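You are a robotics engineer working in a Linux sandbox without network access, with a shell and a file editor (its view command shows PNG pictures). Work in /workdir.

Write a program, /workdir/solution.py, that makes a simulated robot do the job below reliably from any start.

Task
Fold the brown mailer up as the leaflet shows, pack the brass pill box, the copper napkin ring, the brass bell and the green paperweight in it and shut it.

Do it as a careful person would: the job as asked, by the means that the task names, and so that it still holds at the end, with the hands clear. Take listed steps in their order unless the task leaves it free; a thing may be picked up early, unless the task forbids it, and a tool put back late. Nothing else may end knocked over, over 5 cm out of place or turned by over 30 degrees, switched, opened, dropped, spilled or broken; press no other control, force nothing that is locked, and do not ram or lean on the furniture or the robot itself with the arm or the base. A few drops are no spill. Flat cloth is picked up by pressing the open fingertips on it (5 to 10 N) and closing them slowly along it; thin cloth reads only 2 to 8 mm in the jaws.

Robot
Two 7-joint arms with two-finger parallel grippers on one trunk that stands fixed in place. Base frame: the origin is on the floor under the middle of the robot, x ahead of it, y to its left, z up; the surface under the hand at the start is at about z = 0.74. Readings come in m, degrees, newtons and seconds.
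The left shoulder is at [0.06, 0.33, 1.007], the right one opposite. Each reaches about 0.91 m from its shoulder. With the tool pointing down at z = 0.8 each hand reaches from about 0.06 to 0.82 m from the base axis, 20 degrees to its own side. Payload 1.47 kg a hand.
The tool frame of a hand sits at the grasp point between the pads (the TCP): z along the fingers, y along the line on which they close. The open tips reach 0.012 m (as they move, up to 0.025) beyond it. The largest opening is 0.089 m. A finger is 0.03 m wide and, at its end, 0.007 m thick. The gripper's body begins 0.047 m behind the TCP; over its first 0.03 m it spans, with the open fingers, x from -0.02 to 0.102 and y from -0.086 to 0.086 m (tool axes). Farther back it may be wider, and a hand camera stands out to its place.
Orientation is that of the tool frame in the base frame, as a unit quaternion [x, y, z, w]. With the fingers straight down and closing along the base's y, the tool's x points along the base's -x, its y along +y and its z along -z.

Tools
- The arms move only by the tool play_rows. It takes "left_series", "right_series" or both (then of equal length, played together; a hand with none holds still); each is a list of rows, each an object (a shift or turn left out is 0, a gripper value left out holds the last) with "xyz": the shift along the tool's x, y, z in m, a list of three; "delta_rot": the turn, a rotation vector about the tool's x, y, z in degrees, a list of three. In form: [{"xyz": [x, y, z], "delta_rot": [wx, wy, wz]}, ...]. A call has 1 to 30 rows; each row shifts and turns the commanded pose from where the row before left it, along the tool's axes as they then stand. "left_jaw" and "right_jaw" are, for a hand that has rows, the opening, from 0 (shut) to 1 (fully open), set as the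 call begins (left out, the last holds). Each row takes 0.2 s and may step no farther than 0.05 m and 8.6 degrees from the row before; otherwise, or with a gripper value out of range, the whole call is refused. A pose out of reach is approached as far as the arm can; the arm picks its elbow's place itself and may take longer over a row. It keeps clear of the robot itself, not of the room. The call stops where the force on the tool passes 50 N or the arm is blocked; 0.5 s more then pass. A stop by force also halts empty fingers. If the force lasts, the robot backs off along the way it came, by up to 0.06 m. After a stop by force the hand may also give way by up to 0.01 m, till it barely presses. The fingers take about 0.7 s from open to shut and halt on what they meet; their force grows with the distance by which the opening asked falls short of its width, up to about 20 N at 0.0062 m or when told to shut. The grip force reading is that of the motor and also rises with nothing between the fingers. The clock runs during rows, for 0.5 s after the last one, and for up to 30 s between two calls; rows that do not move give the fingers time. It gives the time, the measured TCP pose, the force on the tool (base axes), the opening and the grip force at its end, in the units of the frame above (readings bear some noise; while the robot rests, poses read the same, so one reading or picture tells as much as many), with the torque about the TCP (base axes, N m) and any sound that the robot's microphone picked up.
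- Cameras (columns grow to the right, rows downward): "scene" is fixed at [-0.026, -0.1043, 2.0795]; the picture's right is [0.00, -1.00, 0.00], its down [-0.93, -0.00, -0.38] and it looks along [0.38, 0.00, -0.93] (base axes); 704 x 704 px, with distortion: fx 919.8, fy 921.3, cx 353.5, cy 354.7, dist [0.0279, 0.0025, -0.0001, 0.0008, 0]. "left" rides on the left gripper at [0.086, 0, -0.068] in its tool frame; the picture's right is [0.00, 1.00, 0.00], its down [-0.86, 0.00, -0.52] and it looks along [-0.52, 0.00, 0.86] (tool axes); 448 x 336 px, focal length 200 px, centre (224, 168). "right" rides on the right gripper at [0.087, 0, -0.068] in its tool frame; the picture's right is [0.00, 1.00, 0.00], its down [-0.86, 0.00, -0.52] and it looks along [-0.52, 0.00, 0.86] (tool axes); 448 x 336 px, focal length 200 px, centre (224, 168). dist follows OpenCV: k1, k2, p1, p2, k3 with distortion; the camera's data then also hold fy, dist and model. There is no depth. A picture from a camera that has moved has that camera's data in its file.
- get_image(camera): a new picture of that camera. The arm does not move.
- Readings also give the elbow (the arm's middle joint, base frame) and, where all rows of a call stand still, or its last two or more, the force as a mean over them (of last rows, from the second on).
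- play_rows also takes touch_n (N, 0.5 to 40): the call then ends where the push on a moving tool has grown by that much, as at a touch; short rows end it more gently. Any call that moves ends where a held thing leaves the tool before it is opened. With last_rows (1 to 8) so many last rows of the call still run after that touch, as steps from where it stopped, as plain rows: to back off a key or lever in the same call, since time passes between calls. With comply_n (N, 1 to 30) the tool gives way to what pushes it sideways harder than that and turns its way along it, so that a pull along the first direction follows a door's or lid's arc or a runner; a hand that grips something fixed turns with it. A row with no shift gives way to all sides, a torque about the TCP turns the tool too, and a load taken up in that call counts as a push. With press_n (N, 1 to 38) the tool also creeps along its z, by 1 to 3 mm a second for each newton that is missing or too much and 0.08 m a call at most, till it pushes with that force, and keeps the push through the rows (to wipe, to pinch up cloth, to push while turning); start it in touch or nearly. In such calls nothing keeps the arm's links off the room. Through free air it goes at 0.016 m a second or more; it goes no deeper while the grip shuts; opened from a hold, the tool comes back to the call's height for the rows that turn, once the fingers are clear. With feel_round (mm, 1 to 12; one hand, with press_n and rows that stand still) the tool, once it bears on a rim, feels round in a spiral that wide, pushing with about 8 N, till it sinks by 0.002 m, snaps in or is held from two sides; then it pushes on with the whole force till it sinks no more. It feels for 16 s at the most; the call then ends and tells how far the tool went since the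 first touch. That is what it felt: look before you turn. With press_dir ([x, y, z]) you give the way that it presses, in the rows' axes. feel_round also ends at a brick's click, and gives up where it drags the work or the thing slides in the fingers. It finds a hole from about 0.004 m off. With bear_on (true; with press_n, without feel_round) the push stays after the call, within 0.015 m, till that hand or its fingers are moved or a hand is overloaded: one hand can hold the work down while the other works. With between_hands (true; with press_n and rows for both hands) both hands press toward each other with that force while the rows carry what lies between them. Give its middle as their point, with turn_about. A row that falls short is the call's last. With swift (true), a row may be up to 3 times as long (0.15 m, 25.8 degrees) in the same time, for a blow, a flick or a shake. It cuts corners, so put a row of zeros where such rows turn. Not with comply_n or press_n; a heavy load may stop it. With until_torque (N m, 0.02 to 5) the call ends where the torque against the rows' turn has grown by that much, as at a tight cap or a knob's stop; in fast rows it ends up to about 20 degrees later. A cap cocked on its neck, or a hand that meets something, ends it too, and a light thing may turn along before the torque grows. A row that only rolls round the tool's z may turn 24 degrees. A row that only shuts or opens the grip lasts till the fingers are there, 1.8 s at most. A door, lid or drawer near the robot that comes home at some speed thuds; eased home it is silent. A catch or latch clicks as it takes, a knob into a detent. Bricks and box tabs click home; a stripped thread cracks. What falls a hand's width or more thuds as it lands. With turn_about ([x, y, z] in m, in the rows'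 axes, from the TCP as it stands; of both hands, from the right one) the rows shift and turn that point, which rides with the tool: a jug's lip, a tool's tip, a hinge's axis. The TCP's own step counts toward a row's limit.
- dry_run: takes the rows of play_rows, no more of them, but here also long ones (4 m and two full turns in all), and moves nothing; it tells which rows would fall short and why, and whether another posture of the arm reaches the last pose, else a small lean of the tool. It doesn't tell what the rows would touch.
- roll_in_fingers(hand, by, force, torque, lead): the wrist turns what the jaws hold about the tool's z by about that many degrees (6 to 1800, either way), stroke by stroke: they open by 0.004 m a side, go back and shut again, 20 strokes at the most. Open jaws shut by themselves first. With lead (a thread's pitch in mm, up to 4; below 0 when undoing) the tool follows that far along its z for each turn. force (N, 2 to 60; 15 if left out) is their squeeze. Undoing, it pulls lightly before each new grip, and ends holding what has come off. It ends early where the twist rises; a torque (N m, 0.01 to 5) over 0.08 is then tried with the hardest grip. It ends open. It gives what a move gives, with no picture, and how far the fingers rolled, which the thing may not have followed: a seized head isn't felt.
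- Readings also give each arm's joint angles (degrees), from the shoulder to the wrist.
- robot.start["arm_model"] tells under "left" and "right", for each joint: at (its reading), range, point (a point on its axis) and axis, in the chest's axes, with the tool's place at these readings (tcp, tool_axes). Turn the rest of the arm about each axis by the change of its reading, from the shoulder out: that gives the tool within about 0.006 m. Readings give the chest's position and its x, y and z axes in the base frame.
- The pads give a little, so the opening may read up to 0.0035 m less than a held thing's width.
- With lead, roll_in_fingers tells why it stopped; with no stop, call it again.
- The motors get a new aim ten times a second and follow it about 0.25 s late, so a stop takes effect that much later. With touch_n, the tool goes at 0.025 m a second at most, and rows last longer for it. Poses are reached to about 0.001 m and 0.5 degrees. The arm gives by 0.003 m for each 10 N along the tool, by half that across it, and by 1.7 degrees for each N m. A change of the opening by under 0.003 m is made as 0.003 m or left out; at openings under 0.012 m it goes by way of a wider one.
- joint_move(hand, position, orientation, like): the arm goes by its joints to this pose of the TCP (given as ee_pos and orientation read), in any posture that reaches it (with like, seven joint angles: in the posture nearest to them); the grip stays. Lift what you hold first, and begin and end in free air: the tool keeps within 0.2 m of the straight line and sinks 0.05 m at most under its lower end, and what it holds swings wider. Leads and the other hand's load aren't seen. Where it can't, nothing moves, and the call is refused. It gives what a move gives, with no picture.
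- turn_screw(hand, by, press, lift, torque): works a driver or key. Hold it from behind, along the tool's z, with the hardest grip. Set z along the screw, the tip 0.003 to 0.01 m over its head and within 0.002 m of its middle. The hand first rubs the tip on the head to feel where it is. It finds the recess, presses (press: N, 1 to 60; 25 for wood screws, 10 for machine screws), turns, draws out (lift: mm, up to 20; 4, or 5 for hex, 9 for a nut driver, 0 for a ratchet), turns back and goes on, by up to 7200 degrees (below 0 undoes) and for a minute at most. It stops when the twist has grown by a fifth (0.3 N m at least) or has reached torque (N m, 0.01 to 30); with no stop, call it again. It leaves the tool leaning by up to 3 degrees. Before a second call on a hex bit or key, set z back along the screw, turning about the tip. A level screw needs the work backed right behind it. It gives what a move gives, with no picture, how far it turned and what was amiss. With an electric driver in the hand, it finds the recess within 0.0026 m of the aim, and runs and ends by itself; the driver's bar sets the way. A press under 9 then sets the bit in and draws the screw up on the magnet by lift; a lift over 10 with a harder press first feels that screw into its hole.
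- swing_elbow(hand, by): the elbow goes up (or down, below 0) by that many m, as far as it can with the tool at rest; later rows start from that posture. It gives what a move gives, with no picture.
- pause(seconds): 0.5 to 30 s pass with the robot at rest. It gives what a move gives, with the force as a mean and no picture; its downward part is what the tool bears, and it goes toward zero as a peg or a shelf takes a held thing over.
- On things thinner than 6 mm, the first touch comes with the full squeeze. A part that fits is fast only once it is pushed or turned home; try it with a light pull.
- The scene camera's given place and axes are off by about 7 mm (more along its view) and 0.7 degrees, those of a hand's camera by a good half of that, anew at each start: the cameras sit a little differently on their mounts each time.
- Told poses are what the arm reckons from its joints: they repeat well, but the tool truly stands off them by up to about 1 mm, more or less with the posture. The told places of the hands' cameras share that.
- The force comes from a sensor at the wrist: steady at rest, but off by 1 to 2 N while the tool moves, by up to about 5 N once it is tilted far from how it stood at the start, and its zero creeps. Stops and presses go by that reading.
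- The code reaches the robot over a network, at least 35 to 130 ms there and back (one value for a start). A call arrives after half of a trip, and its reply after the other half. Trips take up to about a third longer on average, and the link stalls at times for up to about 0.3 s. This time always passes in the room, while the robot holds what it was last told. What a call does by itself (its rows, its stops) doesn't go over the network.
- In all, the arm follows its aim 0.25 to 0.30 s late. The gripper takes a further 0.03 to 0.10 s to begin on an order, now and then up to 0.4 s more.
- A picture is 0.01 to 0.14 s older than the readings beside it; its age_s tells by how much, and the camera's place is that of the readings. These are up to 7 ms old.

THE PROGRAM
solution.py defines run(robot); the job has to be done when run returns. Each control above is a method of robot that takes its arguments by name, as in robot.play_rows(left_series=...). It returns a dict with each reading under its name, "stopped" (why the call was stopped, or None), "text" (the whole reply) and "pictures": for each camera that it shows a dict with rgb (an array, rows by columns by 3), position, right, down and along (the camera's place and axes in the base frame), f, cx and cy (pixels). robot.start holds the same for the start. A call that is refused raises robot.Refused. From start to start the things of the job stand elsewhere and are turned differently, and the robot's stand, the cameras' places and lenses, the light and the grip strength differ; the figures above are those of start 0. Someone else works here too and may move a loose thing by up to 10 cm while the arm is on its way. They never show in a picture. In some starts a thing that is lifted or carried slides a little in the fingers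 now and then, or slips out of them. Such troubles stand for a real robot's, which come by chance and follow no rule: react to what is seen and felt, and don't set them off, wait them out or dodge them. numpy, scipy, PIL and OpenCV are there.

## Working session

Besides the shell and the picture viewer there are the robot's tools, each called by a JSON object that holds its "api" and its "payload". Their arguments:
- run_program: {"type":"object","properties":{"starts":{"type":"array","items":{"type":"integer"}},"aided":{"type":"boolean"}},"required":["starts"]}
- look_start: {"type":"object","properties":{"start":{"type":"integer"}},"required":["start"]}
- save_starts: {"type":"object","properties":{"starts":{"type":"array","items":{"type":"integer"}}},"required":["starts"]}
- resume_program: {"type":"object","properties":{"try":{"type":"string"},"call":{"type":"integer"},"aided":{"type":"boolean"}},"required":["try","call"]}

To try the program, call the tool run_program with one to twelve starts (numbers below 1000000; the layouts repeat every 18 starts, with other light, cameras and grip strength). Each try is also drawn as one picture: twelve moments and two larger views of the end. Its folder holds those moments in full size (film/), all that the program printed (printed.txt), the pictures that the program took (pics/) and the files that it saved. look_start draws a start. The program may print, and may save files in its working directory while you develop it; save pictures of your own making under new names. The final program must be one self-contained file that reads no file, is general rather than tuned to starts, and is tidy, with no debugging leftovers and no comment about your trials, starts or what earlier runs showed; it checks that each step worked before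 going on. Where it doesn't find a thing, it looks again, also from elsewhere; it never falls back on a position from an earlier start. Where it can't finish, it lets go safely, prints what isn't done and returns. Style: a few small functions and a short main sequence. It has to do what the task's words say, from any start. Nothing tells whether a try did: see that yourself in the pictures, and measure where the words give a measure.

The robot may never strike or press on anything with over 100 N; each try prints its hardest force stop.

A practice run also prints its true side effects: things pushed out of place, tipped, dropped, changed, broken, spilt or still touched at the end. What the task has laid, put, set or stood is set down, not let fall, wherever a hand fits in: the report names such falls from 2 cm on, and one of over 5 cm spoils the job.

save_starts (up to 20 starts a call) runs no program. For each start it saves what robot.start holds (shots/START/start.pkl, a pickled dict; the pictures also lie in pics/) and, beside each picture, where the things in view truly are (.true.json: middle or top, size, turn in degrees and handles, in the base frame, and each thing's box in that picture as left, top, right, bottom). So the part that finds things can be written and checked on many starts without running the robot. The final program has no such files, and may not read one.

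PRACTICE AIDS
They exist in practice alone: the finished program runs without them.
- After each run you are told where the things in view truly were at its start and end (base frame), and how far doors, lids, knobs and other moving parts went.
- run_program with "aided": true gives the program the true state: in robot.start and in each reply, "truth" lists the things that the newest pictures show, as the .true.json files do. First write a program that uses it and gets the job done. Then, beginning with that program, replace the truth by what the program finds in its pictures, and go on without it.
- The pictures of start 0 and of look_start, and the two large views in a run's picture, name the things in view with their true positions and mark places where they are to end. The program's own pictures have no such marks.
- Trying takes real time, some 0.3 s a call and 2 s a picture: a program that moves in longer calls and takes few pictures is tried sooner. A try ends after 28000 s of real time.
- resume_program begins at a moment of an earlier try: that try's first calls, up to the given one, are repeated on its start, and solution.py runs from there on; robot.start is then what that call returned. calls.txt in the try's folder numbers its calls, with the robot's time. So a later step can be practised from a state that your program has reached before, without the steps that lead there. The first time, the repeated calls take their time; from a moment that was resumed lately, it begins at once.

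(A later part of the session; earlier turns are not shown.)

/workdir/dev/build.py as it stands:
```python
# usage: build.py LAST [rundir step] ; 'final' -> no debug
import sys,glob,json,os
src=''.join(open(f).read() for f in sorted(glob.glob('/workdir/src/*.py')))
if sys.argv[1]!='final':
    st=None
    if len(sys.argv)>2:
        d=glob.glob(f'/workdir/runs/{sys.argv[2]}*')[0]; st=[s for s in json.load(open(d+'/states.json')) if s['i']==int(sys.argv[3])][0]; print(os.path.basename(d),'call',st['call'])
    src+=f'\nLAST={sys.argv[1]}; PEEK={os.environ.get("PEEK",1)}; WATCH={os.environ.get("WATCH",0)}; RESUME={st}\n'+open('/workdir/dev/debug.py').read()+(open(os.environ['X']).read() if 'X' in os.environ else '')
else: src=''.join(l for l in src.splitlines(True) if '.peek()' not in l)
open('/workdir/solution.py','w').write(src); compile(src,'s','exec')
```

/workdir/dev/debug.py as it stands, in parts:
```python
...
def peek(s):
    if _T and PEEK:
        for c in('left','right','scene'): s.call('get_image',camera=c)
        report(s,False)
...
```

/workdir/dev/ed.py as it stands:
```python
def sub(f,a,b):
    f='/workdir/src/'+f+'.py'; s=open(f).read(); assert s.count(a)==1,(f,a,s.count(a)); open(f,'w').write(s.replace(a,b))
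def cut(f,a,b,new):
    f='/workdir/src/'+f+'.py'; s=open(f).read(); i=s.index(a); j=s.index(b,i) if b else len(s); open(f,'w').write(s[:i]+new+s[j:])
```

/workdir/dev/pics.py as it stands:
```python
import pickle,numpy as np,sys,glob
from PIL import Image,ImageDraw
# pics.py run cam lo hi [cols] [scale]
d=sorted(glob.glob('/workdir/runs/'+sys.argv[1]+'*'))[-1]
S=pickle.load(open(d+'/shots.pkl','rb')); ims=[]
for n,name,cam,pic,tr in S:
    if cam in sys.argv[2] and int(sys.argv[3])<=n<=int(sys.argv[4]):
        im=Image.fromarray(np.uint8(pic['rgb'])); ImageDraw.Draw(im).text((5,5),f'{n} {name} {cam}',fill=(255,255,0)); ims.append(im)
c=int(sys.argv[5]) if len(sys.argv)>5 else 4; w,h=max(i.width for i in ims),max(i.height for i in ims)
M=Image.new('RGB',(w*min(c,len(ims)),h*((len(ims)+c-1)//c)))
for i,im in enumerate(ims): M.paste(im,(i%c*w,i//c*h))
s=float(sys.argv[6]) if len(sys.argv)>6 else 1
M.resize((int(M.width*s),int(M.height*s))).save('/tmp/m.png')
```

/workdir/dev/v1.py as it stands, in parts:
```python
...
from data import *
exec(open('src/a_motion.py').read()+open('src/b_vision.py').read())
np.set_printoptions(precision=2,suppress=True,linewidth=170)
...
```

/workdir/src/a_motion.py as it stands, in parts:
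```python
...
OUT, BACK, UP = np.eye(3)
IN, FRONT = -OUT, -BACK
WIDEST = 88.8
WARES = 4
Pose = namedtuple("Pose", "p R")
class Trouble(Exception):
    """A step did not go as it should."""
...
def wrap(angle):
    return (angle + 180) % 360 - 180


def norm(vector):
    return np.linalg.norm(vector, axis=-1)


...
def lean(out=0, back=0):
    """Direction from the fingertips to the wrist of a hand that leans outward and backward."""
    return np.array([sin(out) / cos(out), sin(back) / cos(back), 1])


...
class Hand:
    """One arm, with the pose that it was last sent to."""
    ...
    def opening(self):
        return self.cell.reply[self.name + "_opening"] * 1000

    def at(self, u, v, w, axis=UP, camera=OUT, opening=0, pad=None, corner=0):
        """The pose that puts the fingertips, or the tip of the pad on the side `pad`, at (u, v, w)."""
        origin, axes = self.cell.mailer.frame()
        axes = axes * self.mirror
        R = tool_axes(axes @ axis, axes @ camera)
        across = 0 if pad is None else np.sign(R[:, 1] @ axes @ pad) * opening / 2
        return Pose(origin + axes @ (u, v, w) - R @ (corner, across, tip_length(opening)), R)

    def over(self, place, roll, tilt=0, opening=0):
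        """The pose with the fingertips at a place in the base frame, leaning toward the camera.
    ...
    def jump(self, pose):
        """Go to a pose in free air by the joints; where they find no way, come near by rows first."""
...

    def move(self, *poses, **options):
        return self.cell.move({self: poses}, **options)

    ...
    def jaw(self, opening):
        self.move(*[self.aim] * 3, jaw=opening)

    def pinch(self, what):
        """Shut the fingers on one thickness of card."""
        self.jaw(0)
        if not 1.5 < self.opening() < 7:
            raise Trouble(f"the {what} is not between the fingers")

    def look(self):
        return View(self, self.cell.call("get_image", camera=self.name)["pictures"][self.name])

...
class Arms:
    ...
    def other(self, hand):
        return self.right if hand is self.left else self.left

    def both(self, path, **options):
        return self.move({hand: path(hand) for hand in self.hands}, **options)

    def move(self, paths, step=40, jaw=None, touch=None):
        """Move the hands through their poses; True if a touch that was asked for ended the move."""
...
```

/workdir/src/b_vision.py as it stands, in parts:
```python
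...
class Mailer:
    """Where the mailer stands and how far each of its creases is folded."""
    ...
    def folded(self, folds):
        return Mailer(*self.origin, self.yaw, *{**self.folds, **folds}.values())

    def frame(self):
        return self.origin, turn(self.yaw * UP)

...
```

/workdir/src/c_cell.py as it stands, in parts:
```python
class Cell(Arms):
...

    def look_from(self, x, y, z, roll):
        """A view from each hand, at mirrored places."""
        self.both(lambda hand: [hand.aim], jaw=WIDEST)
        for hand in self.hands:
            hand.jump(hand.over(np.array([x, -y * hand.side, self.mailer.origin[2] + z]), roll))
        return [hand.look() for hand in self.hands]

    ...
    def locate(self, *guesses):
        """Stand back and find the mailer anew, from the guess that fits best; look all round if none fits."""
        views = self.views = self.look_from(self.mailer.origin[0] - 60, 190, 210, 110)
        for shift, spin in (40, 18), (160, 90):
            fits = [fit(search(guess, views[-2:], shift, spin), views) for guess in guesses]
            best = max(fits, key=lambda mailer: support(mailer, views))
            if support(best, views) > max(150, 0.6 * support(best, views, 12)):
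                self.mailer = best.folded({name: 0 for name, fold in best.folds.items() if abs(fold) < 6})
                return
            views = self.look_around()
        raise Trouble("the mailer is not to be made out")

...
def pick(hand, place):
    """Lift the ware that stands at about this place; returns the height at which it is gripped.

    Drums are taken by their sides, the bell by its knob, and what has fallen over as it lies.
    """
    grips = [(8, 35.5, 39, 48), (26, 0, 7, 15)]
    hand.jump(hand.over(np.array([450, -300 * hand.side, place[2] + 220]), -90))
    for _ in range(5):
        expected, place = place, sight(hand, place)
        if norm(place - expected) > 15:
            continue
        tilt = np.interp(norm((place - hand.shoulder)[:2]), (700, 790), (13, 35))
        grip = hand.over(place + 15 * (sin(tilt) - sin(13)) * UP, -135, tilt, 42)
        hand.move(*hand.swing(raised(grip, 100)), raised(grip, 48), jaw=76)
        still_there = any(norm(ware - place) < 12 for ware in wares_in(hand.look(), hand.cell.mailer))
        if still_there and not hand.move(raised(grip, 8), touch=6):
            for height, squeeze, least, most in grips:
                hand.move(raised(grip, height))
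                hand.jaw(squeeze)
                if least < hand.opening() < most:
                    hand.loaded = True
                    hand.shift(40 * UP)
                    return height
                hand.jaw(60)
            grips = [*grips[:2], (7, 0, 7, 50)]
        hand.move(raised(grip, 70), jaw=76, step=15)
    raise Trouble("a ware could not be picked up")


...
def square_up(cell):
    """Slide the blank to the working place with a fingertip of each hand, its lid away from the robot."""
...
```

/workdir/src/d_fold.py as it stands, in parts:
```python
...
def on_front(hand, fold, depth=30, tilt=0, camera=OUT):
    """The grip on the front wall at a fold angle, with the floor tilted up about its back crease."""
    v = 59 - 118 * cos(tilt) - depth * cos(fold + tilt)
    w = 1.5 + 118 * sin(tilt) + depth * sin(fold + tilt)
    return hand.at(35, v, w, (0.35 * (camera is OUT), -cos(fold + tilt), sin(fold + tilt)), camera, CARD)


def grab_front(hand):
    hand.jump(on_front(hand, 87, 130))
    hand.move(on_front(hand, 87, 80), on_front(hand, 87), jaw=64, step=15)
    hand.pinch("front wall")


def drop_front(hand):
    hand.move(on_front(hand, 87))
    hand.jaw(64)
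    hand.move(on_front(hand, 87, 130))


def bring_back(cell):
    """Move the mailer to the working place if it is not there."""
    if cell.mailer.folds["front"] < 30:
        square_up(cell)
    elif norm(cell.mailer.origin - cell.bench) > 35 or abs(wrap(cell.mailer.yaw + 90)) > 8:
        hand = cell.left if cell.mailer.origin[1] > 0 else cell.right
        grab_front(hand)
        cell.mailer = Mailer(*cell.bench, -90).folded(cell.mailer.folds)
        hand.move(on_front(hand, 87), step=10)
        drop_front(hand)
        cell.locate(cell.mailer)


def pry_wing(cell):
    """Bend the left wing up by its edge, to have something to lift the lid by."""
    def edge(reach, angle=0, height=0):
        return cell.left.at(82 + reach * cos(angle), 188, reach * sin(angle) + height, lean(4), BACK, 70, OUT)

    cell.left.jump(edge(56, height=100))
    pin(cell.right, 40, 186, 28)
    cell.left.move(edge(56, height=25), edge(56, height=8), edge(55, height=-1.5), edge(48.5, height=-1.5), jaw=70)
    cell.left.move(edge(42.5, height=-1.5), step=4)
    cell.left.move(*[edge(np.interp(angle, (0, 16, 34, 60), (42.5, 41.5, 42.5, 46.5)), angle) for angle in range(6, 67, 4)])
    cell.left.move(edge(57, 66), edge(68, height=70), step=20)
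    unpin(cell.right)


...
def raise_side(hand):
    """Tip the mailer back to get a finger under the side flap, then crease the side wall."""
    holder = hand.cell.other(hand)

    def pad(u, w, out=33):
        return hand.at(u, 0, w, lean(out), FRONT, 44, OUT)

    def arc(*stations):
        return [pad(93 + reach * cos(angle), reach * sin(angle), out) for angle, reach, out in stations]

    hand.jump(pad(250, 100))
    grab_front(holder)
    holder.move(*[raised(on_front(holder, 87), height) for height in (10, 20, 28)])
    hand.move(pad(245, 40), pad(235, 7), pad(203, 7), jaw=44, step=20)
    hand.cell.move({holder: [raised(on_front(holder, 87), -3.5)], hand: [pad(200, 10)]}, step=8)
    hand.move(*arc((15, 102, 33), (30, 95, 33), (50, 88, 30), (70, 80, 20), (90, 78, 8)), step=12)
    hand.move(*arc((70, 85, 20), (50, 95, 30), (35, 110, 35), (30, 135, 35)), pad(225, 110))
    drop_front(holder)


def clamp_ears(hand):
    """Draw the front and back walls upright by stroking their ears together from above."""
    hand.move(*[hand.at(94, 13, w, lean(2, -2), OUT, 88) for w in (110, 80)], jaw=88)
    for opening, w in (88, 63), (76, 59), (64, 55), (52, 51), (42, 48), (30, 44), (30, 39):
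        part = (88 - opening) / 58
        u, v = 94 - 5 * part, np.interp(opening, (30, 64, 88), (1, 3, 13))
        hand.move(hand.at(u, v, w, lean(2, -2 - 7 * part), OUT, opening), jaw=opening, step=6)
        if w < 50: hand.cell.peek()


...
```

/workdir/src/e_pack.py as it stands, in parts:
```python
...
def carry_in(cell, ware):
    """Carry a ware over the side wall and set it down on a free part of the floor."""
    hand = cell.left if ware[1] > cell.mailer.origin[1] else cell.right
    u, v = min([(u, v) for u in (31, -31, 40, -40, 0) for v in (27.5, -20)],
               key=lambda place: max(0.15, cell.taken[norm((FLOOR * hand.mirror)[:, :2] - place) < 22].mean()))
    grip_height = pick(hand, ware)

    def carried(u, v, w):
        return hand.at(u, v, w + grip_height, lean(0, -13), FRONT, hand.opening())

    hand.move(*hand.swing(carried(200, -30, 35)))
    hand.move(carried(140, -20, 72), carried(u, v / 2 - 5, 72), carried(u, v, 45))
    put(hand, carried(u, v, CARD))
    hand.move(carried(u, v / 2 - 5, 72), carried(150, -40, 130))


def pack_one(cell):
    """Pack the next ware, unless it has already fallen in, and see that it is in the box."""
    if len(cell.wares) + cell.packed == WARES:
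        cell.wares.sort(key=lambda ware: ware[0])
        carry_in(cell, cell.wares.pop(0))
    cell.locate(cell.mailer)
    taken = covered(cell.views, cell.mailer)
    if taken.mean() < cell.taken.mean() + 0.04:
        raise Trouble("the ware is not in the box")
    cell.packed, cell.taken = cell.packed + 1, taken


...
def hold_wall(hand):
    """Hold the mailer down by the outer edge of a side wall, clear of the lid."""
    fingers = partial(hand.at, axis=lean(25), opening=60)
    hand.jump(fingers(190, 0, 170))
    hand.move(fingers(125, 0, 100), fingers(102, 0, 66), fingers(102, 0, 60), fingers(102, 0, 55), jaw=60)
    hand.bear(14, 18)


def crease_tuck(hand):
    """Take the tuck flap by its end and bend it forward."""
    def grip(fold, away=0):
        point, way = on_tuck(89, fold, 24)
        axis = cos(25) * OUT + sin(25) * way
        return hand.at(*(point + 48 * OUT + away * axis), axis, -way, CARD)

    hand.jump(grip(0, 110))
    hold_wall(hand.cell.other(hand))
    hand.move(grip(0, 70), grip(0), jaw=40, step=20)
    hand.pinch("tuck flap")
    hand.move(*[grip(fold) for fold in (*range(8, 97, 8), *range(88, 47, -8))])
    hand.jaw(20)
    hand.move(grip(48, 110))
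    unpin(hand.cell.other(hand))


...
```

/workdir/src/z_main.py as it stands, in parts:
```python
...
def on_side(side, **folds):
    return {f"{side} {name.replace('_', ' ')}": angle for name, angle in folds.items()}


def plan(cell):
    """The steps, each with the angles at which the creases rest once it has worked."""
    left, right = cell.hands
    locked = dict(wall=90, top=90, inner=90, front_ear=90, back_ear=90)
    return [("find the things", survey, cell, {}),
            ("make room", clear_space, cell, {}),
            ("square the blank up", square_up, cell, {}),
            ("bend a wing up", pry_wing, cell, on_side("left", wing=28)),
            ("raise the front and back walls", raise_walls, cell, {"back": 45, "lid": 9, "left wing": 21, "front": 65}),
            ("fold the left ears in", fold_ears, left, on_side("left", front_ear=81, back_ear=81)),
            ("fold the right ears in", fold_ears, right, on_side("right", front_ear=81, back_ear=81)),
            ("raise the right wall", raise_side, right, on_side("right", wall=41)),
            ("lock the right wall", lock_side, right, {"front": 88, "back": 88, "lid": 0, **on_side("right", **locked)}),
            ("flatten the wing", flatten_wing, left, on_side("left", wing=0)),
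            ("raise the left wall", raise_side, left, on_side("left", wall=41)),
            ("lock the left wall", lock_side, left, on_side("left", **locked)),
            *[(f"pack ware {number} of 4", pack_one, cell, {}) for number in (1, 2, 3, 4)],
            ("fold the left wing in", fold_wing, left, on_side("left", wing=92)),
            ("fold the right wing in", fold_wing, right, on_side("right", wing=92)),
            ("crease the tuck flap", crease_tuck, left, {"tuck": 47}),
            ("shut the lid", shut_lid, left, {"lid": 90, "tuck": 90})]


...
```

View /tmp/m.png

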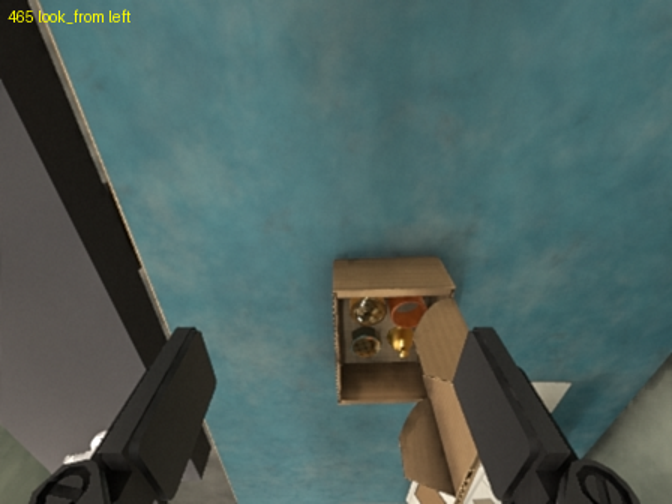

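```bash
cd /workdir; PYTHONPATH=dev python3 - <<'E'
from ed import *
sub('d_fold',"""
        if w < 50: hand.cell.peek()""","")
sub('z_main',"""on_side("left", front_ear=81, back_ear=81)""","""on_side("left", front_ear=88, back_ear=85)""")
sub('z_main',"""on_side("right", front_ear=81, back_ear=81)""","""on_side("right", front_ear=88, back_ear=85)""")
sub('d_fold',"return hand.at(u, 0, w, lean(out), FRONT, 44, OUT)","return hand.at(u, min(0, w / 2 - 28), w, lean(out), FRONT, 50, OUT)")
sub('d_fold',"for height in (10, 20, 28)","for height in (10, 20, 27)")
sub('d_fold',"pad(203, 7), jaw=44","pad(203, 7), jaw=50")
cut('d_fold',"def bring_back","def pry_wing",'''def slide_to(cell, place):
    """Draw the mailer to a place by its front wall."""
    hand = cell.left if cell.mailer.origin[1] + place[1] > 0 else cell.right
    grab_front(hand)
    cell.mailer = Mailer(*place, -90).folded(cell.mailer.folds)
    hand.move(on_front(hand, 87), step=10)
    drop_front(hand)
    cell.locate(cell.mailer)


def bring_back(cell):
    """Move the mailer to the working place if it is not there."""
    if cell.mailer.folds["front"] < 30:
        square_up(cell)
    elif norm(cell.mailer.origin - cell.bench) > 35 or abs(wrap(cell.mailer.yaw + 90)) > 8:
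        slide_to(cell, cell.bench)


''')
cut('c_cell',"    def look_from","        for shift, spin in",'''    def look_from(self, middle, apart, height, roll, tilt=0):
        """A view from each hand, from either side of a place on the table."""
        self.both(lambda hand: [hand.aim], jaw=WIDEST)
        for hand in self.hands:
            place = np.r_[middle, self.mailer.origin[2]] + (0, -apart * hand.side, height)
            hand.jump(hand.over(place, roll, tilt))
        return [hand.look() for hand in self.hands]

    def look_around(self):
        stations = (420, 210, 270, -135), (460, 260, 280, -70), (480, 200, 270, 15), (450, 230, 260, 105)
        return [view for x, *station in stations for view in self.look_from((x, 0), *station)]

    def locate(self, *guesses):
        """Stand back and find the mailer anew, from the guess that fits best; look all round if none fits."""
        middle = np.clip(self.mailer.origin[:2] - (60, 0), (250, -120), (560, 120))
        of_lid = self.look_from(middle, 170, 350, 100, 25) if self.packed == WARES else []
        views = self.views = of_lid + self.look_from(middle, 190, 210, 110)
''')
sub('e_pack',"""    grip_height = pick(hand, ware)
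""","""    if norm(ware - cell.mailer.origin) < 220:
        slide_to(cell, cell.bench + (0, ware[1] + 230 * hand.side, 0))
    grip_height = pick(hand, ware)
""")
sub('e_pack',"""        cell.wares.sort(key=lambda ware: ware[0])
""","""        bring_back(cell)
        cell.wares.sort(key=lambda ware: ware[0] + 10 * min(norm(ware - cell.bench), 280))
""")
sub('e_pack',"""    hand.jump(grip(0, 110))
    hold_wall(hand.cell.other(hand))
    hand.move(grip(0, 70), grip(0), jaw=40, step=20)
    hand.pinch("tuck flap")
    hand.move(*[grip(fold) for fold in (*range(8, 97, 8), *range(88, 47, -8))])""","""    rest = hand.cell.mailer.folds["tuck"]
    hand.jump(grip(rest, 110))
    hold_wall(hand.cell.other(hand))
    hand.move(grip(rest, 70), grip(rest), jaw=40, step=20)
    hand.pinch("tuck flap")
    hand.move(*[grip(fold) for fold in (*np.linspace(rest, 96, 13), *range(88, 47, -8))])""")
E
cat dev/ed.py; sed -n 1,40p src/c_cell.py; grep -n "def slide_to" -B3 -A22 src/d_fold.py
```

```text
def sub(f,a,b):
    f='/workdir/src/'+f+'.py'; s=open(f).read(); assert s.count(a)==1,(f,a,s.count(a)); open(f,'w').write(s.replace(a,b))
def cut(f,a,b,new):
    f='/workdir/src/'+f+'.py'; s=open(f).read(); i=s.index(a); j=s.index(b,i) if b else len(s); open(f,'w').write(s[:i]+new+s[j:])


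class Cell(Arms):
    """The robot with what it knows of the table, the mailer and the wares."""

    def __init__(self, robot):
        super().__init__(robot)
        self.mailer = Mailer(500, 0, 740, -90)
        self.wares, self.packed, self.taken = [], 0, np.zeros(len(FLOOR), bool)
        self.views = self.clearance = self.bench = None

    def look_from(self, middle, apart, height, roll, tilt=0):
        """A view from each hand, from either side of a place on the table."""
        self.both(lambda hand: [hand.aim], jaw=WIDEST)
        for hand in self.hands:
            place = np.r_[middle, self.mailer.origin[2]] + (0, -apart * hand.side, height)
            hand.jump(hand.over(place, roll, tilt))
        return [hand.look() for hand in self.hands]

    def look_around(self):
        stations = (420, 210, 270, -135), (460, 260, 280, -70), (480, 200, 270, 15), (450, 230, 260, 105)
        return [view for x, *station in stations for view in self.look_from((x, 0), *station)]

    def locate(self, *guesses):
        """Stand back and find the mailer anew, from the guess that fits best; look all round if none fits."""
        middle = np.clip(self.mailer.origin[:2] - (60, 0), (250, -120), (560, 120))
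        of_lid = self.look_from(middle, 170, 350, 100, 25) if self.packed == WARES else []
        views = self.views = of_lid + self.look_from(middle, 190, 210, 110)
        for shift, spin in (40, 18), (160, 90):
            fits = [fit(search(guess, views[-2:], shift, spin), views) for guess in guesses]
            best = max(fits, key=lambda mailer: support(mailer, views))
            if support(best, views) > max(150, 0.6 * support(best, views, 12)):
                self.mailer = best.folded({name: 0 for name, fold in best.folds.items() if abs(fold) < 6})
                return
            views = self.look_around()
        raise Trouble("the mailer is not to be made out")

    def list_wares(self, views):
        """Note where the wares that are still to be packed stand, going by the nearest view of each."""
        sightings = [(norm(ware - view.place), ware) for view in views for ware in wares_in(view, self.mailer)]
39-    hand.move(on_front(hand, 87, 130))
40-
41-
42:def slide_to(cell, place):
43-    """Draw the mailer to a place by its front wall."""
44-    hand = cell.left if cell.mailer.origin[1] + place[1] > 0 else cell.right
45-    grab_front(hand)
46-    cell.mailer = Mailer(*place, -90).folded(cell.mailer.folds)
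47-    hand.move(on_front(hand, 87), step=10)
48-    drop_front(hand)
49-    cell.locate(cell.mailer)
50-
51-
52-def bring_back(cell):
53-    """Move the mailer to the working place if it is not there."""
54-    if cell.mailer.folds["front"] < 30:
55-        square_up(cell)
56-    elif norm(cell.mailer.origin - cell.bench) > 35 or abs(wrap(cell.mailer.yaw + 90)) > 8:
57-        slide_to(cell, cell.bench)
58-
59-
60-def pry_wing(cell):
61-    """Bend the left wing up by its edge, to have something to lift the lid by."""
62-    def edge(reach, angle=0, height=0):
63-        return cell.left.at(82 + reach * cos(angle), 188, reach * sin(angle) + height, lean(4), BACK, 70, OUT)
64-
```

```bash
cd /workdir; PYTHONPATH=dev python3 - <<'E'
from ed import *
sub('c_cell',"(250, -120), (560, 120)","(250, -230), (560, 230)")
sub('d_fold',"""    grab_front(hand)
    cell.mailer = Mailer(*place""","""    cell.other(hand).stand_by(90)
    grab_front(hand)
    cell.mailer = Mailer(*place""")
sub('c_cell',"    hand.jump(hand.over(np.array([450, -300 * hand.side, place[2] + 220]), -90))\n","    hand.stand_by(-90)\n")
sub('a_motion',"""    def move(self, *poses, **options):""","""    def stand_by(self, roll):
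        self.jump(self.over(np.array([450, -300 * self.side, self.cell.mailer.origin[2] + 220]), roll))

    def move(self, *poses, **options):""")
sub('e_pack',"key=lambda ware: ware[0] + 10 * min(norm(ware - cell.bench), 280)","key=lambda ware: (norm(ware - cell.bench) > 280, ware[0])")
E
cat > dev/x2.py <<'E'

_hm=Hand.move
def hm(s,*poses,**o):
    if traceback.extract_stack()[-2].name=='carry_in' and len(poses)==3 and DROPS:
        u=DROPS.pop(0)
        if u:
            u1=(s.cell.mailer.frame()[1].T@(poses[1].p-s.cell.mailer.origin))[0]*s.side
            t=(140-u)/(140-u1); _hm(s,poses[0],Pose(poses[0].p+t*(poses[1].p-poses[0].p),poses[0].R)); s.loaded=False; s.jaw(s.opening()+6)
            raise Trouble('a ware slipped (test)')
    return _hm(s,*poses,**o)
Hand.move=hm
E
(cat dev/x2.py; echo "DROPS=[100,0,70,95,0,55]") > /tmp/x.py; X=/tmp/x.py python3 dev/build.py 19 092_start12 12
```

```text
092_start12 call 312
```

{"api": "resume_program", "payload": {"try": "092_start12", "call": 312, "aided": true}}

```text
start 12: the program ran to its end; ended at 878 s after 352 calls; force stops 0; side effects: ware bell was dropped, not set down; brass bell was let fall 7 cm into its place; picture: runs/093_start12/film.png
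truly, at the start (base frame, m): brown mailer middle [0.393, 0.042, 0.741], turned -88.0 degrees; brass pill box middle [0.379, 0.42, 0.751], turned -175.0 degrees; brown mailer inside top [0.397, 0.042, 0.743], turned -88.0 degrees; copper napkin ring middle [0.649, 0.324, 0.753], turned 129.0 degrees; brass bell middle [0.555, -0.237, 0.756], turned 83.0 degrees; green paperweight middle [0.606, -0.178, 0.749], turned -178.0 degrees; brown mailer left inner wall middle [0.385, 0.229, 0.741], turned to 0.0 degrees (shut 90.0, open 0.0); brown mailer left wall top middle [0.386, 0.197, 0.741], turned to 0.0 degrees (shut 90.0, open 0.0); brown mailer left back ear middle [0.475, 0.162, 0.741], turned to 0.0 degrees (shut 90.0, open 0.0); brown mailer left outer wall middle [0.388, 0.165, 0.741], turned to -0.0 degrees (shut 90.0, open 0.0); brown mailer left lid wing middle [0.564, 0.153, 0.741], turned to 0.0 degrees (shut 90.0, open 0.0); brown mailer right back ear middle [0.484, -0.07, 0.741], turned to 0.0 degrees (shut 90.0, open 0.0); brown mailer right lid wing middle [0.572, -0.054, 0.741], turned to 0.0 degrees (shut 90.0, open 0.0); brown mailer left front ear middle [0.301, 0.155, 0.741], turned to -0.0 degrees (shut 90.0, open 0.0); brown mailer right outer wall middle [0.398, -0.08, 0.741], turned to -0.0 degrees (shut 90.0, open 0.0); brown mailer right wall top middle [0.399, -0.113, 0.741], turned to 0.0 degrees (shut 90.0, open 0.0)
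truly, at the end (base frame, m): brown mailer middle [0.498, -0.121, 0.741], turned -90.0 degrees; brass pill box middle [0.527, -0.09, 0.754], turned -148.0 degrees; brown mailer inside top [0.502, -0.121, 0.743], turned -90.0 degrees; copper napkin ring middle [0.476, 0.106, 0.762], turned 0.0 degrees; brass bell middle [0.49, -0.161, 0.755], turned -52.0 degrees; green paperweight middle [0.658, -0.351, 0.749], turned 165.0 degrees; brown mailer left lid wing middle [0.559, -0.018, 0.858], turned to -3.8 degrees (shut 90.0, open 0.0); brown mailer right lid wing middle [0.558, -0.224, 0.858], turned to 0.6 degrees (shut 90.0, open 0.0); brown mailer left wall top middle [0.497, -0.031, 0.8], turned to 89.8 degrees (shut 90.0, open 0.0); brown mailer right wall top middle [0.498, -0.212, 0.799], turned to 92.1 degrees (shut 90.0, open 0.0); brown mailer tuck flap middle [0.559, -0.121, 0.94], turned to 1.2 degrees (shut 90.0, open 0.0); brown mailer right front ear middle [0.465, -0.212, 0.77], turned to 89.5 degrees (shut 90.0, open 0.0); brown mailer left outer wall middle [0.497, -0.028, 0.771], turned to 89.5 degrees (shut 90.0, open 0.0); brown mailer right outer wall middle [0.498, -0.215, 0.771], turned to 89.5 degrees (shut 90.0, open 0.0); brown mailer left inner wall middle [0.498, -0.035, 0.771], turned to 89.5 degrees (shut 90.0, open 0.0); brown mailer right inner wall middle [0.498, -0.208, 0.771], turned to 87.2 degrees (shut 90.0, open 0.0)
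truly, parts that move: brown mailer left inner wall turns from 90 (shut) to 0 (open) degrees: 0 at the start, 0 to 98.2 on the way, 89.5 at the end; brown mailer left wall top turns from 90 (shut) to 0 (open) degrees: 0 at the start, 0 to 99.3 on the way, 89.8 at the end; brown mailer left back ear turns from 90 (shut) to 0 (open) degrees: 0 at the start, 0 to 166.4 on the way, 89.5 at the end; brown mailer left outer wall turns from 90 (shut) to 0 (open) degrees: -0 at the start, -0 to 90.4 on the way, 89.5 at the end; brown mailer left lid wing turns from 90 (shut) to 0 (open) degrees: 0 at the start, -3.9 to 23.2 on the way, -3.8 at the end; brown mailer right back ear turns from 90 (shut) to 0 (open) degrees: 0 at the start, 0 to 167.5 on the way, 89.5 at the end; brown mailer right lid wing turns from 90 (shut) to 0 (open) degrees: 0 at the start, 0 to 0.7 on the way, 0.6 at the end; brown mailer left front ear turns from 90 (shut) to 0 (open) degrees: -0 at the start, -0 to 172 on the way, 89.5 at the end
pack_one: a ware slipped (test)
pack_one: a ware slipped (test)
pack_one: a ware is not where it was
pack_one: a ware slipped (test)
pack_one: the ware is not in the box
pack_one: a ware could not be picked up
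TROUBLE in 14 pack ware 3 of 4 : a ware could not be picked up
```

```bash
cd /workdir; dev/LL | grep -v "let_go\|_front\| put \|PEEK" | sed 's/ [lr][fbowi][ewt]=[^ ]*//g' | head -120
```

```text
/workdir/runs/093_start12
== 12 pack ware 1 of 4 call 312 t 429.4
  313 stand_by jm L [316. -51.4 232.2] F[-0.2 0.2 0.5] op88.9/0    
  314 hm  L [499.7 -84.3 162. ] F[-0.5 0.2 0.2] op88.9/0    
  316 hm  L [437.8 -120.3 53.8] F[-1.2 -0.1 -0.1] op75.9/0    
  318 hm  L [437.7 -119.7 14.2] F[-0.8 -0.2 0. ] op75.9/0    
  319 hm  L [437.8 -119.8 14.2] F[-0.9 -0.2 0.2] op75.9/0    
  320 hm  L [439.1 -119. 7.8] F[-1. -0.2 0.2] op43.9/21    
  321 hm  L [439.5 -119.8 48.1] F[-0.9 -0. -0.5] op43.9/22    
  322 hm  L [200.7 -30.7 42.6] F[-1. 0.2 0.1] op43.9/22    
  323 hm  L [100.2 -9.9 79.7] F[-0.9 0.3 0.1] op43.9/22    
  MOVED brass pill box [495.  85. 823.] -> [492. 181. 751.] tilt 180 t 449.0 451.2
  324 hm  L [99.9 -9.8 80.5] F[-1.1 0.3 0.5] op49.9/0    
  TROUBLE a ware slipped (test)
  328 hm  L [100. -10.2 82.3] F[-1.3 0.3 0.5] op49.9/0    
  329 hm  L [100. -10.8 84.9] F[-1.1 0.3 0.6] op64.0/0    
  330 hm  L [99.7 -27.2 152.9] F[-1.3 0.2 0.5] op64.0/0    
  331 hm  L [100. -26.6 180.6] F[-0.9 -0. 0.6] op64.0/0    
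  332 hm  R [173. -63.8 223.9] F[0.8 -0.4 0.3] op88.4/0    
  333 hm  R [173. -63.8 223.6] F[0.8 -0.3 0.4] op88.4/0    
  334 hm  R [173.2 -63.4 294.1] F[0.4 -0.2 0.1] op88.4/0    
  335 hm  R [173. -63.4 294. ] F[0.4 -0.3 0.3] op88.4/0    
  SEE [508.3 -15.8 740. ] -88.5 err [-0.2  0.3] -0.5 tilt 0 q993/1017 cov0.000 fw=89/89 bw=89/ llw=0/-4
  361 stand_by jm L [317.5 -49.4 231.7] F[-0.2 -0. 0.3] op88.9/0    
  363 hm  R [36.3 -61.1 35.7] F[0. 0.3 0.4] op64.5/0    
  364 hm  R [35. -60.9 31.1] F[0.2 -0. 0.8] op2.9/19    
  MOVED brown mailer [507. -16. 743.] -> [499. -49. 743.] tilt 2 t 504.4 505.8
  365 hm  R [34.5 -60.4 30.9] F[0.1 0.1 0.3] op2.9/19    
  366 hm  R [34.4 -60.5 30.9] F[0.1 0.2 0.4] op2.9/19    
  367 hm  R [35.8 -60.7 35.3] F[0.1 -0.1 0.2] op64.5/0    
  368 hm  R [36.9 -67. 135.9] F[0.1 0.2 0.2] op64.5/0    
  SEE [499.4 -49.4 740. ] -90.2 err [0.4 1.4] -0.2 tilt 0 q921/1055 cov0.000 fw=87/89 bw=90/89 llw=0/-4
  374 stand_by jm L [349.4 -50.7 231.9] F[-0.3 -0.1 0.3] op88.9/0    
  375 hm  L [260.6 54.6 162. ] F[0. 0.4 0.5] op88.9/0    
  377 hm  L [230. -8.5 54.6] F[-1. -0.1 0.4] op75.9/0    
  379 hm  L [229.8 -8.5 14.5] F[-0.9 0. 0.5] op75.9/0    
  380 hm  L [230. -9. 15.] F[-1. 0. 0.5] op75.9/0    
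  381 hm  L [230.6 -7.6 8.4] F[-1. 0. 0.7] op43.9/22    
  382 hm  L [230.7 -7.2 48.5] F[-1. 0.5 -0.2] op43.9/22    
  383 hm  L [199.7 -29.6 43.2] F[-0.9 0.3 0.5] op43.9/21    
  384 hm  L [31. 27.1 52.7] F[-1.2 0.2 0.3] op43.9/22    
  385 hm  L [30.4 27.6 35.7] F[-1.2 0.1 0.3] op43.9/21    
  386 hm  L [30.6 27.7 11.1] F[-1.1 0.3 1. ] op43.9/22  stopped in row 1 (left hand): the force on the tool changed by as much as w  
  387 hm  L [30.6 27.5 12.1] F[-1. 0.3 0.8] op51.2/0    
  388 hm  L [32.1 26.7 62. ] F[-1.3 0.3 0.9] op51.2/0    
  389 hm  L [150.8 -40.6 138. ] F[-1.2 0.6 0.7] op51.2/0    
  SEE [499.9 -48.9 740. ] -90.4 err [-0.1  0.9] -0.4 tilt 0 q949/1015 cov0.168 fw=87/ bw=90/ llw=0/-4
  SEE [499.7 -48.8 740. ] -90.4 err [-0.2  0.7] -0.4 tilt 0 q932/1005 cov0.174 fw=88/ bw=90/ llw=0/-4
== 13 pack ware 2 of 4 call 399 t 551.4
  400 stand_by jm L [349. -52.3 232.3] F[-0.7 0.1 0.7] op88.9/0    
  402 hm  R [36.4 -61.1 35.7] F[0. 0. 0.] op64.5/0    
  403 hm  R [34.6 -60.9 31.3] F[0. -0.5 0.5] op2.9/19    
  MOVED brown mailer [499. -49. 743.] -> [499.  -1. 743.] tilt 1 t 558.4 560.0
  MOVED brass pill box [527. -19. 757.] -> [527.  29. 757.] tilt 179 t 558.4 560.0
  404 hm  R [34.6 -61. 31.2] F[0.2 -0. 0.4] op2.9/19    
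  405 hm  R [34.9 -60.8 31.2] F[0.6 -0.5 1.4] op3.1/19    
  406 hm  R [36.7 -60.8 35.7] F[-0.3 0.2 -0.1] op64.5/0    
  407 hm  R [36.9 -66.1 135.9] F[0.2 0.1 0. ] op64.5/0    
  SEE [499.3  -1.4 740. ] -90.9 err [0.4 0.3] -0.9 tilt 0 q1002/1008 cov0.171 fw=88/89 bw=90/89 llw=0/-4
  413 stand_by jm R [298.6 -44.5 231.7] F[0.2 -0.1 0.1] op88.4/0    
  414 hm  R [395.5 112.8 161.6] F[0.4 -0.5 0.1] op88.4/0    
  416 hm  R [346.8 62.1 55.4] F[0.8 0.5 -0.4] op76.4/0    
  418 hm  R [347.7 62.2 14.8] F[0.4 -0.2 -0.3] op76.4/0    
  419 hm  R [347.8 62. 14.9] F[0.6 -0.3 -0.3] op76.4/0    
  420 hm  R [349.1 63.3 7.4] F[0.6 -0.3 -0.2] op35.6/0    
  421 hm  R [348.5 62.8 10.7] F[0.6 -0.1 -0.3] op59.5/0    
  422 hm  R [348.4 62.4 28.4] F[0.5 0. -0.5] op59.5/0    
  423 hm  R [349.1 63.2 24.6] F[0.5 -0.2 -0.4] op10.9/22    
  424 hm  R [348.9 62.5 64.4] F[0.5 -0.3 -1.2] op10.9/21    
  425 hm  R [199.8 -30.5 61.5] F[0.6 0.4 -0.7] op10.9/22    
  426 hm  R [69.8 -1. 97.8] F[0.4 0.1 -0.9] op10.9/22    
  MOVED brass bell [498. -71. 830.] -> [499. -45. 755.] tilt 115 t 591.0 592.4
  427 hm  R [69.8 -1.3 98.4] F[0.3 -0.1 -0.4] op16.9/0    
  TROUBLE a ware slipped (test)
  431 hm  L [190. -62.7 223.5] F[-0.1 0.3 0.4] op88.9/0    
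  432 hm  L [190.1 -62.7 223.6] F[-0.3 0.3 0.4] op88.9/0    
  433 hm  L [190.9 -62.3 294.2] F[-0.4 0.2 0.5] op88.9/0    
  434 hm  L [190.6 -62.2 294.1] F[-0.4 0.1 0.6] op88.9/0    
  435 hm  R [70.2 -1.4 100.3] F[0.2 -0.1 -0.6] op16.9/0    
  436 hm  R [70.1 -1.5 100.8] F[0.3 0.1 -0.5] op30.7/0    
  437 hm  R [70. -18.1 168.7] F[0.1 0.1 -0.7] op30.7/0    
  438 hm  R [69.9 -17.9 175.9] F[0.4 0.3 -0.5] op30.7/0    
  SEE [499.4  -1.3 740. ] -90.8 err [0.3 0.4] -0.8 tilt 0 q1024/1034 cov0.273 fw=88/ bw=90/ llw=0/-4
  SEE [499.7  -0.9 740. ] -90.9 err [-0.1  0.7] -0.9 tilt 0 q972/982 cov0.273 fw=88/89 bw=90/ llw=0/-4
  SEE [499.6  -1.2 740. ] -90.8 err [0.2 0.6] -0.8 tilt 0 q1003/1012 cov0.269 fw=88/ bw=90/ llw=0/-4
== 14 pack ware 3 of 4 call 473 t 645.2
  474 stand_by jm L [300.1 -54.1 231.8] F[-0.5 0.1 0.2] op88.9/0    
  475 hm  L [377. 197.7 161.3] F[-0.1 0.2 0. ] op88.9/0    
  MOVED copper napkin ring [649. 324. 753.] -> [627. 269. 753.] tilt 0 t 653.1 655.0
  477 hm  L [327.7 144.6 54.2] F[-0.9 0.3 0.5] op75.9/0    
  479 hm  L [327.4 144.4 76.6] F[-0.9 0.1 0.3] op75.9/0    
  480 hm  L [377.2 194.5 162. ] F[-0.2 0.5 0.6] op88.9/0    
  TROUBLE a ware is not where it was
  485 hm  L [378.3 195.2 163.5] F[-0.3 0.5 0.5] op88.9/0    
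  486 hm  L [378.2 195.2 163.6] F[-0.2 0.4 0.3] op88.9/0    
  487 hm  L [378.6 194.7 234. ] F[-0.5 0.4 0.9] op88.9/0    
  488 hm  L [378.5 194.6 233.6] F[-0.3 0.3 0.4] op88.9/0    
  489 hm  R [190.6 -57.5 224.6] F[0.5 0.4 -0.2] op88.9/0    
  490 hm  R [190.7 -57.4 224.3] F[0.5 0.3 -0.3] op88.9/0    
  491 hm  R [190.7 -57.2 294.3] F[0.4 -0.4 0. ] op88.9/0    
  492 hm  R [190.6 -57.3 293.9] F[0.3 -0.1 -0.2] op88.9/0    
  SEE [499.3  -1.2 740. ] -90.7 err [0.2 0.3] -0.7 tilt 0 q986/1002 cov0.274 fw=88/89 bw=90/ llw=0/-4
  518 stand_by jm L [300.8 -53.2 232. ] F[-0.3 0.4 0.6] op88.9/0    
  519 hm  L [294.6 177.4 161.7] F[-0.3 -0.2 0.9] op88.9/0    
  521 hm  L [253.1 120. 54. ] F[-1.3 0.2 0.7] op75.9/0    
  523 hm  L [252.9 119.8 14.2] F[-1.2 0.2 0.4] op75.9/0    
  524 hm  L [253. 119.7 14.4] F[-1.2 0.2 0.5] op75.9/0    
  525 hm  L [253.8 121. 7.9] F[-1.2 0.3 0.6] op43.9/22    
  526 hm  L [253.8 119.5 47.2] F[-0.5 0. -0.2] op43.9/21    
  527 hm  L [200.1 -30.2 42.2] F[-1.2 0.5 0.4] op43.9/22    
  528 hm  L [94.7 -17.7 79. ] F[-1.1 0.4 0.4] op43.9/21    
  MOVED copper napkin ring [481.  94. 824.] -> [476. 106. 762.] tilt 90 t 721.9 723.3
  529 hm  L [95.2 -18.3 80.1] F[-1.1 0.4 0.8] op49.9/0    
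  TROUBLE a ware slipped (test)
  533 hm  L [95.2 -18.2 82.2] F[-1.1 0.4 0.9] op49.9/0    
  534 hm  L [95.2 -18.8 84.8] F[-1.1 0.4 0.9] op64.0/0    
  535 hm  L [95.2 -35.3 152.6] F[-1.1 0.6 0.6] op64.0/0    
  536 hm  L [95.4 -34.9 181.2] F[-1.2 0.4 0.7] op64.0/0    
  537 hm  R [229.6 -46.7 274.2] F[0.8 0.2 0.3] op88.9/0    
  538 hm  R [229.6 -46.7 274.2] F[1. 0.3 0.1] op88.9/0    
```

```bash
cd /workdir; dev/LL 14| grep -v "PEEK" | sed 's/ [lr][fbowi][ewt]=[^ ]*//g; s/F\[[^]]*\]//' | sed -n '/ 540 /,$p' | head -50; python3 dev/pics.py 093 left 600 640 4 0.8
```

```text
  540 hm  R [229.3 -46.8 344.3]  op88.9/0    
  SEE [499.7  -2.5 740. ] -90.6 err [-0.5  0.7] -0.6 tilt 0 q997/1036 cov0.271 fw=88/89 bw=90/89 llw=0/-4
  SEE [499.4  -2.6 740. ] -90.7 err [-0.4  0.4] -0.7 tilt 0 q952/998 cov0.267 fw=88/89 bw=90/ llw=0/-4
  TROUBLE the ware is not in the box
  574 hm  L [189.5 -61.7 224.1]  op88.9/0    
  575 hm  L [189.5 -61.7 223.8]  op88.9/0    
  576 hm  L [189.8 -62.5 294.7]  op88.9/0    
  577 hm  L [189.9 -62.4 294.2]  op88.9/0    
  578 hm  R [190.5 -57.6 224.3]  op88.9/0    
  579 hm  R [190.5 -57.6 224.1]  op88.9/0    
  580 hm  R [190.8 -57.6 294.5]  op88.9/0    
  581 hm  R [190.8 -57.7 294.1]  op88.9/0    
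  SEE [500.2  -2.7 740. ] -90.7 err [-0.3  1.2] -0.7 tilt 0 q1000/1053 cov0.267 fw=87/89 bw=90/ llw=0/-4
  607 stand_by jm L [302.2 -53.9 231.8]  op88.9/0    
  608 grab_front jm R [38.8 -66.5 142.9]  op88.9/0    
  609 hm  R [36.2 -61.4 36. ]  op64.0/0    
  610 hm  R [35.3 -61.2 31.3]  op3.1/20    
  MOVED brown mailer [499.  -3. 743.] -> [ 499. -122.  743.] tilt 1 t 821.0 824.0
  MOVED brass pill box [528.  27. 757.] -> [528. -91. 757.] tilt 179 t 821.0 824.0
  MOVED brass bell [499. -45. 756.] -> [ 490. -162.  756.] tilt 114 t 821.0 824.0
  611 hm  R [34.8 -61. 31.4]  op3.1/19    
  612 hm  R [34.7 -61.1 31.4]  op3.1/20    
  613 hm  R [36.2 -61.1 35.9]  op64.5/0    
  614 hm  R [37. -66.9 135.9]  op64.5/0    
  SEE [ 498.4 -122.6  740. ] -90.3 err [1.6 0.4] -0.3 tilt 0 q944/1063 cov0.288 fw=88/89 bw=90/89 llw=0/-4
  620 stand_by jm L [422.6 -50.3 232. ]  op88.9/0    
  621 hm  L [252.1 46.6 162.4]  op88.9/0    
  623 hm  L [227.8 -24.1 54.3]  op75.9/0    
  625 hm  L [228. -23.9 76.7]  op75.9/0    
  626 hm  L [249.3 44.9 162.3]  op88.9/0    
  628 hm  L [228.2 -22.6 54. ]  op75.9/0    
  630 hm  L [228.4 -22.9 76.7]  op75.9/0    
  631 hm  L [249.5 45.5 162.3]  op88.9/0    
  633 hm  L [228.2 -22.7 54.9]  op75.9/0    
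  635 hm  L [228.5 -23.6 76.2]  op75.9/0    
  636 hm  L [249.1 45.4 161.9]  op88.9/0    
  638 hm  L [229.6 -21.7 54.2]  op75.9/0    
  640 hm  L [229.4 -22.3 76.5]  op75.9/0    
  641 hm  L [250.1 46.1 162.1]  op88.9/0    
  643 hm  L [228.1 -22.4 55.1]  op75.9/0    
  645 hm  L [228.9 -22.6 77. ]  op75.9/0    
  TROUBLE a ware could not be picked up
  649 hm  L [228.7 -22.7 79. ]  op75.9/0    
  650 hm  L [228.4 -23.7 83.6]  op88.9/0    
  651 hm  L [223.3 -38.5 151.8]  op88.9/0    
  652 hm  L [223.6 -38.8 187.7]  op88.9/0    
  653 hm  R [189.3 -57.5 224. ]  op88.4/0    
  654 hm  R [189.3 -57.5 223.9]  op88.4/0    
  655 hm  R [188.7 -57.4 293.8]  op88.4/0    
  656 hm  R [188.7 -57.2 293.7]  op88.4/0    
```

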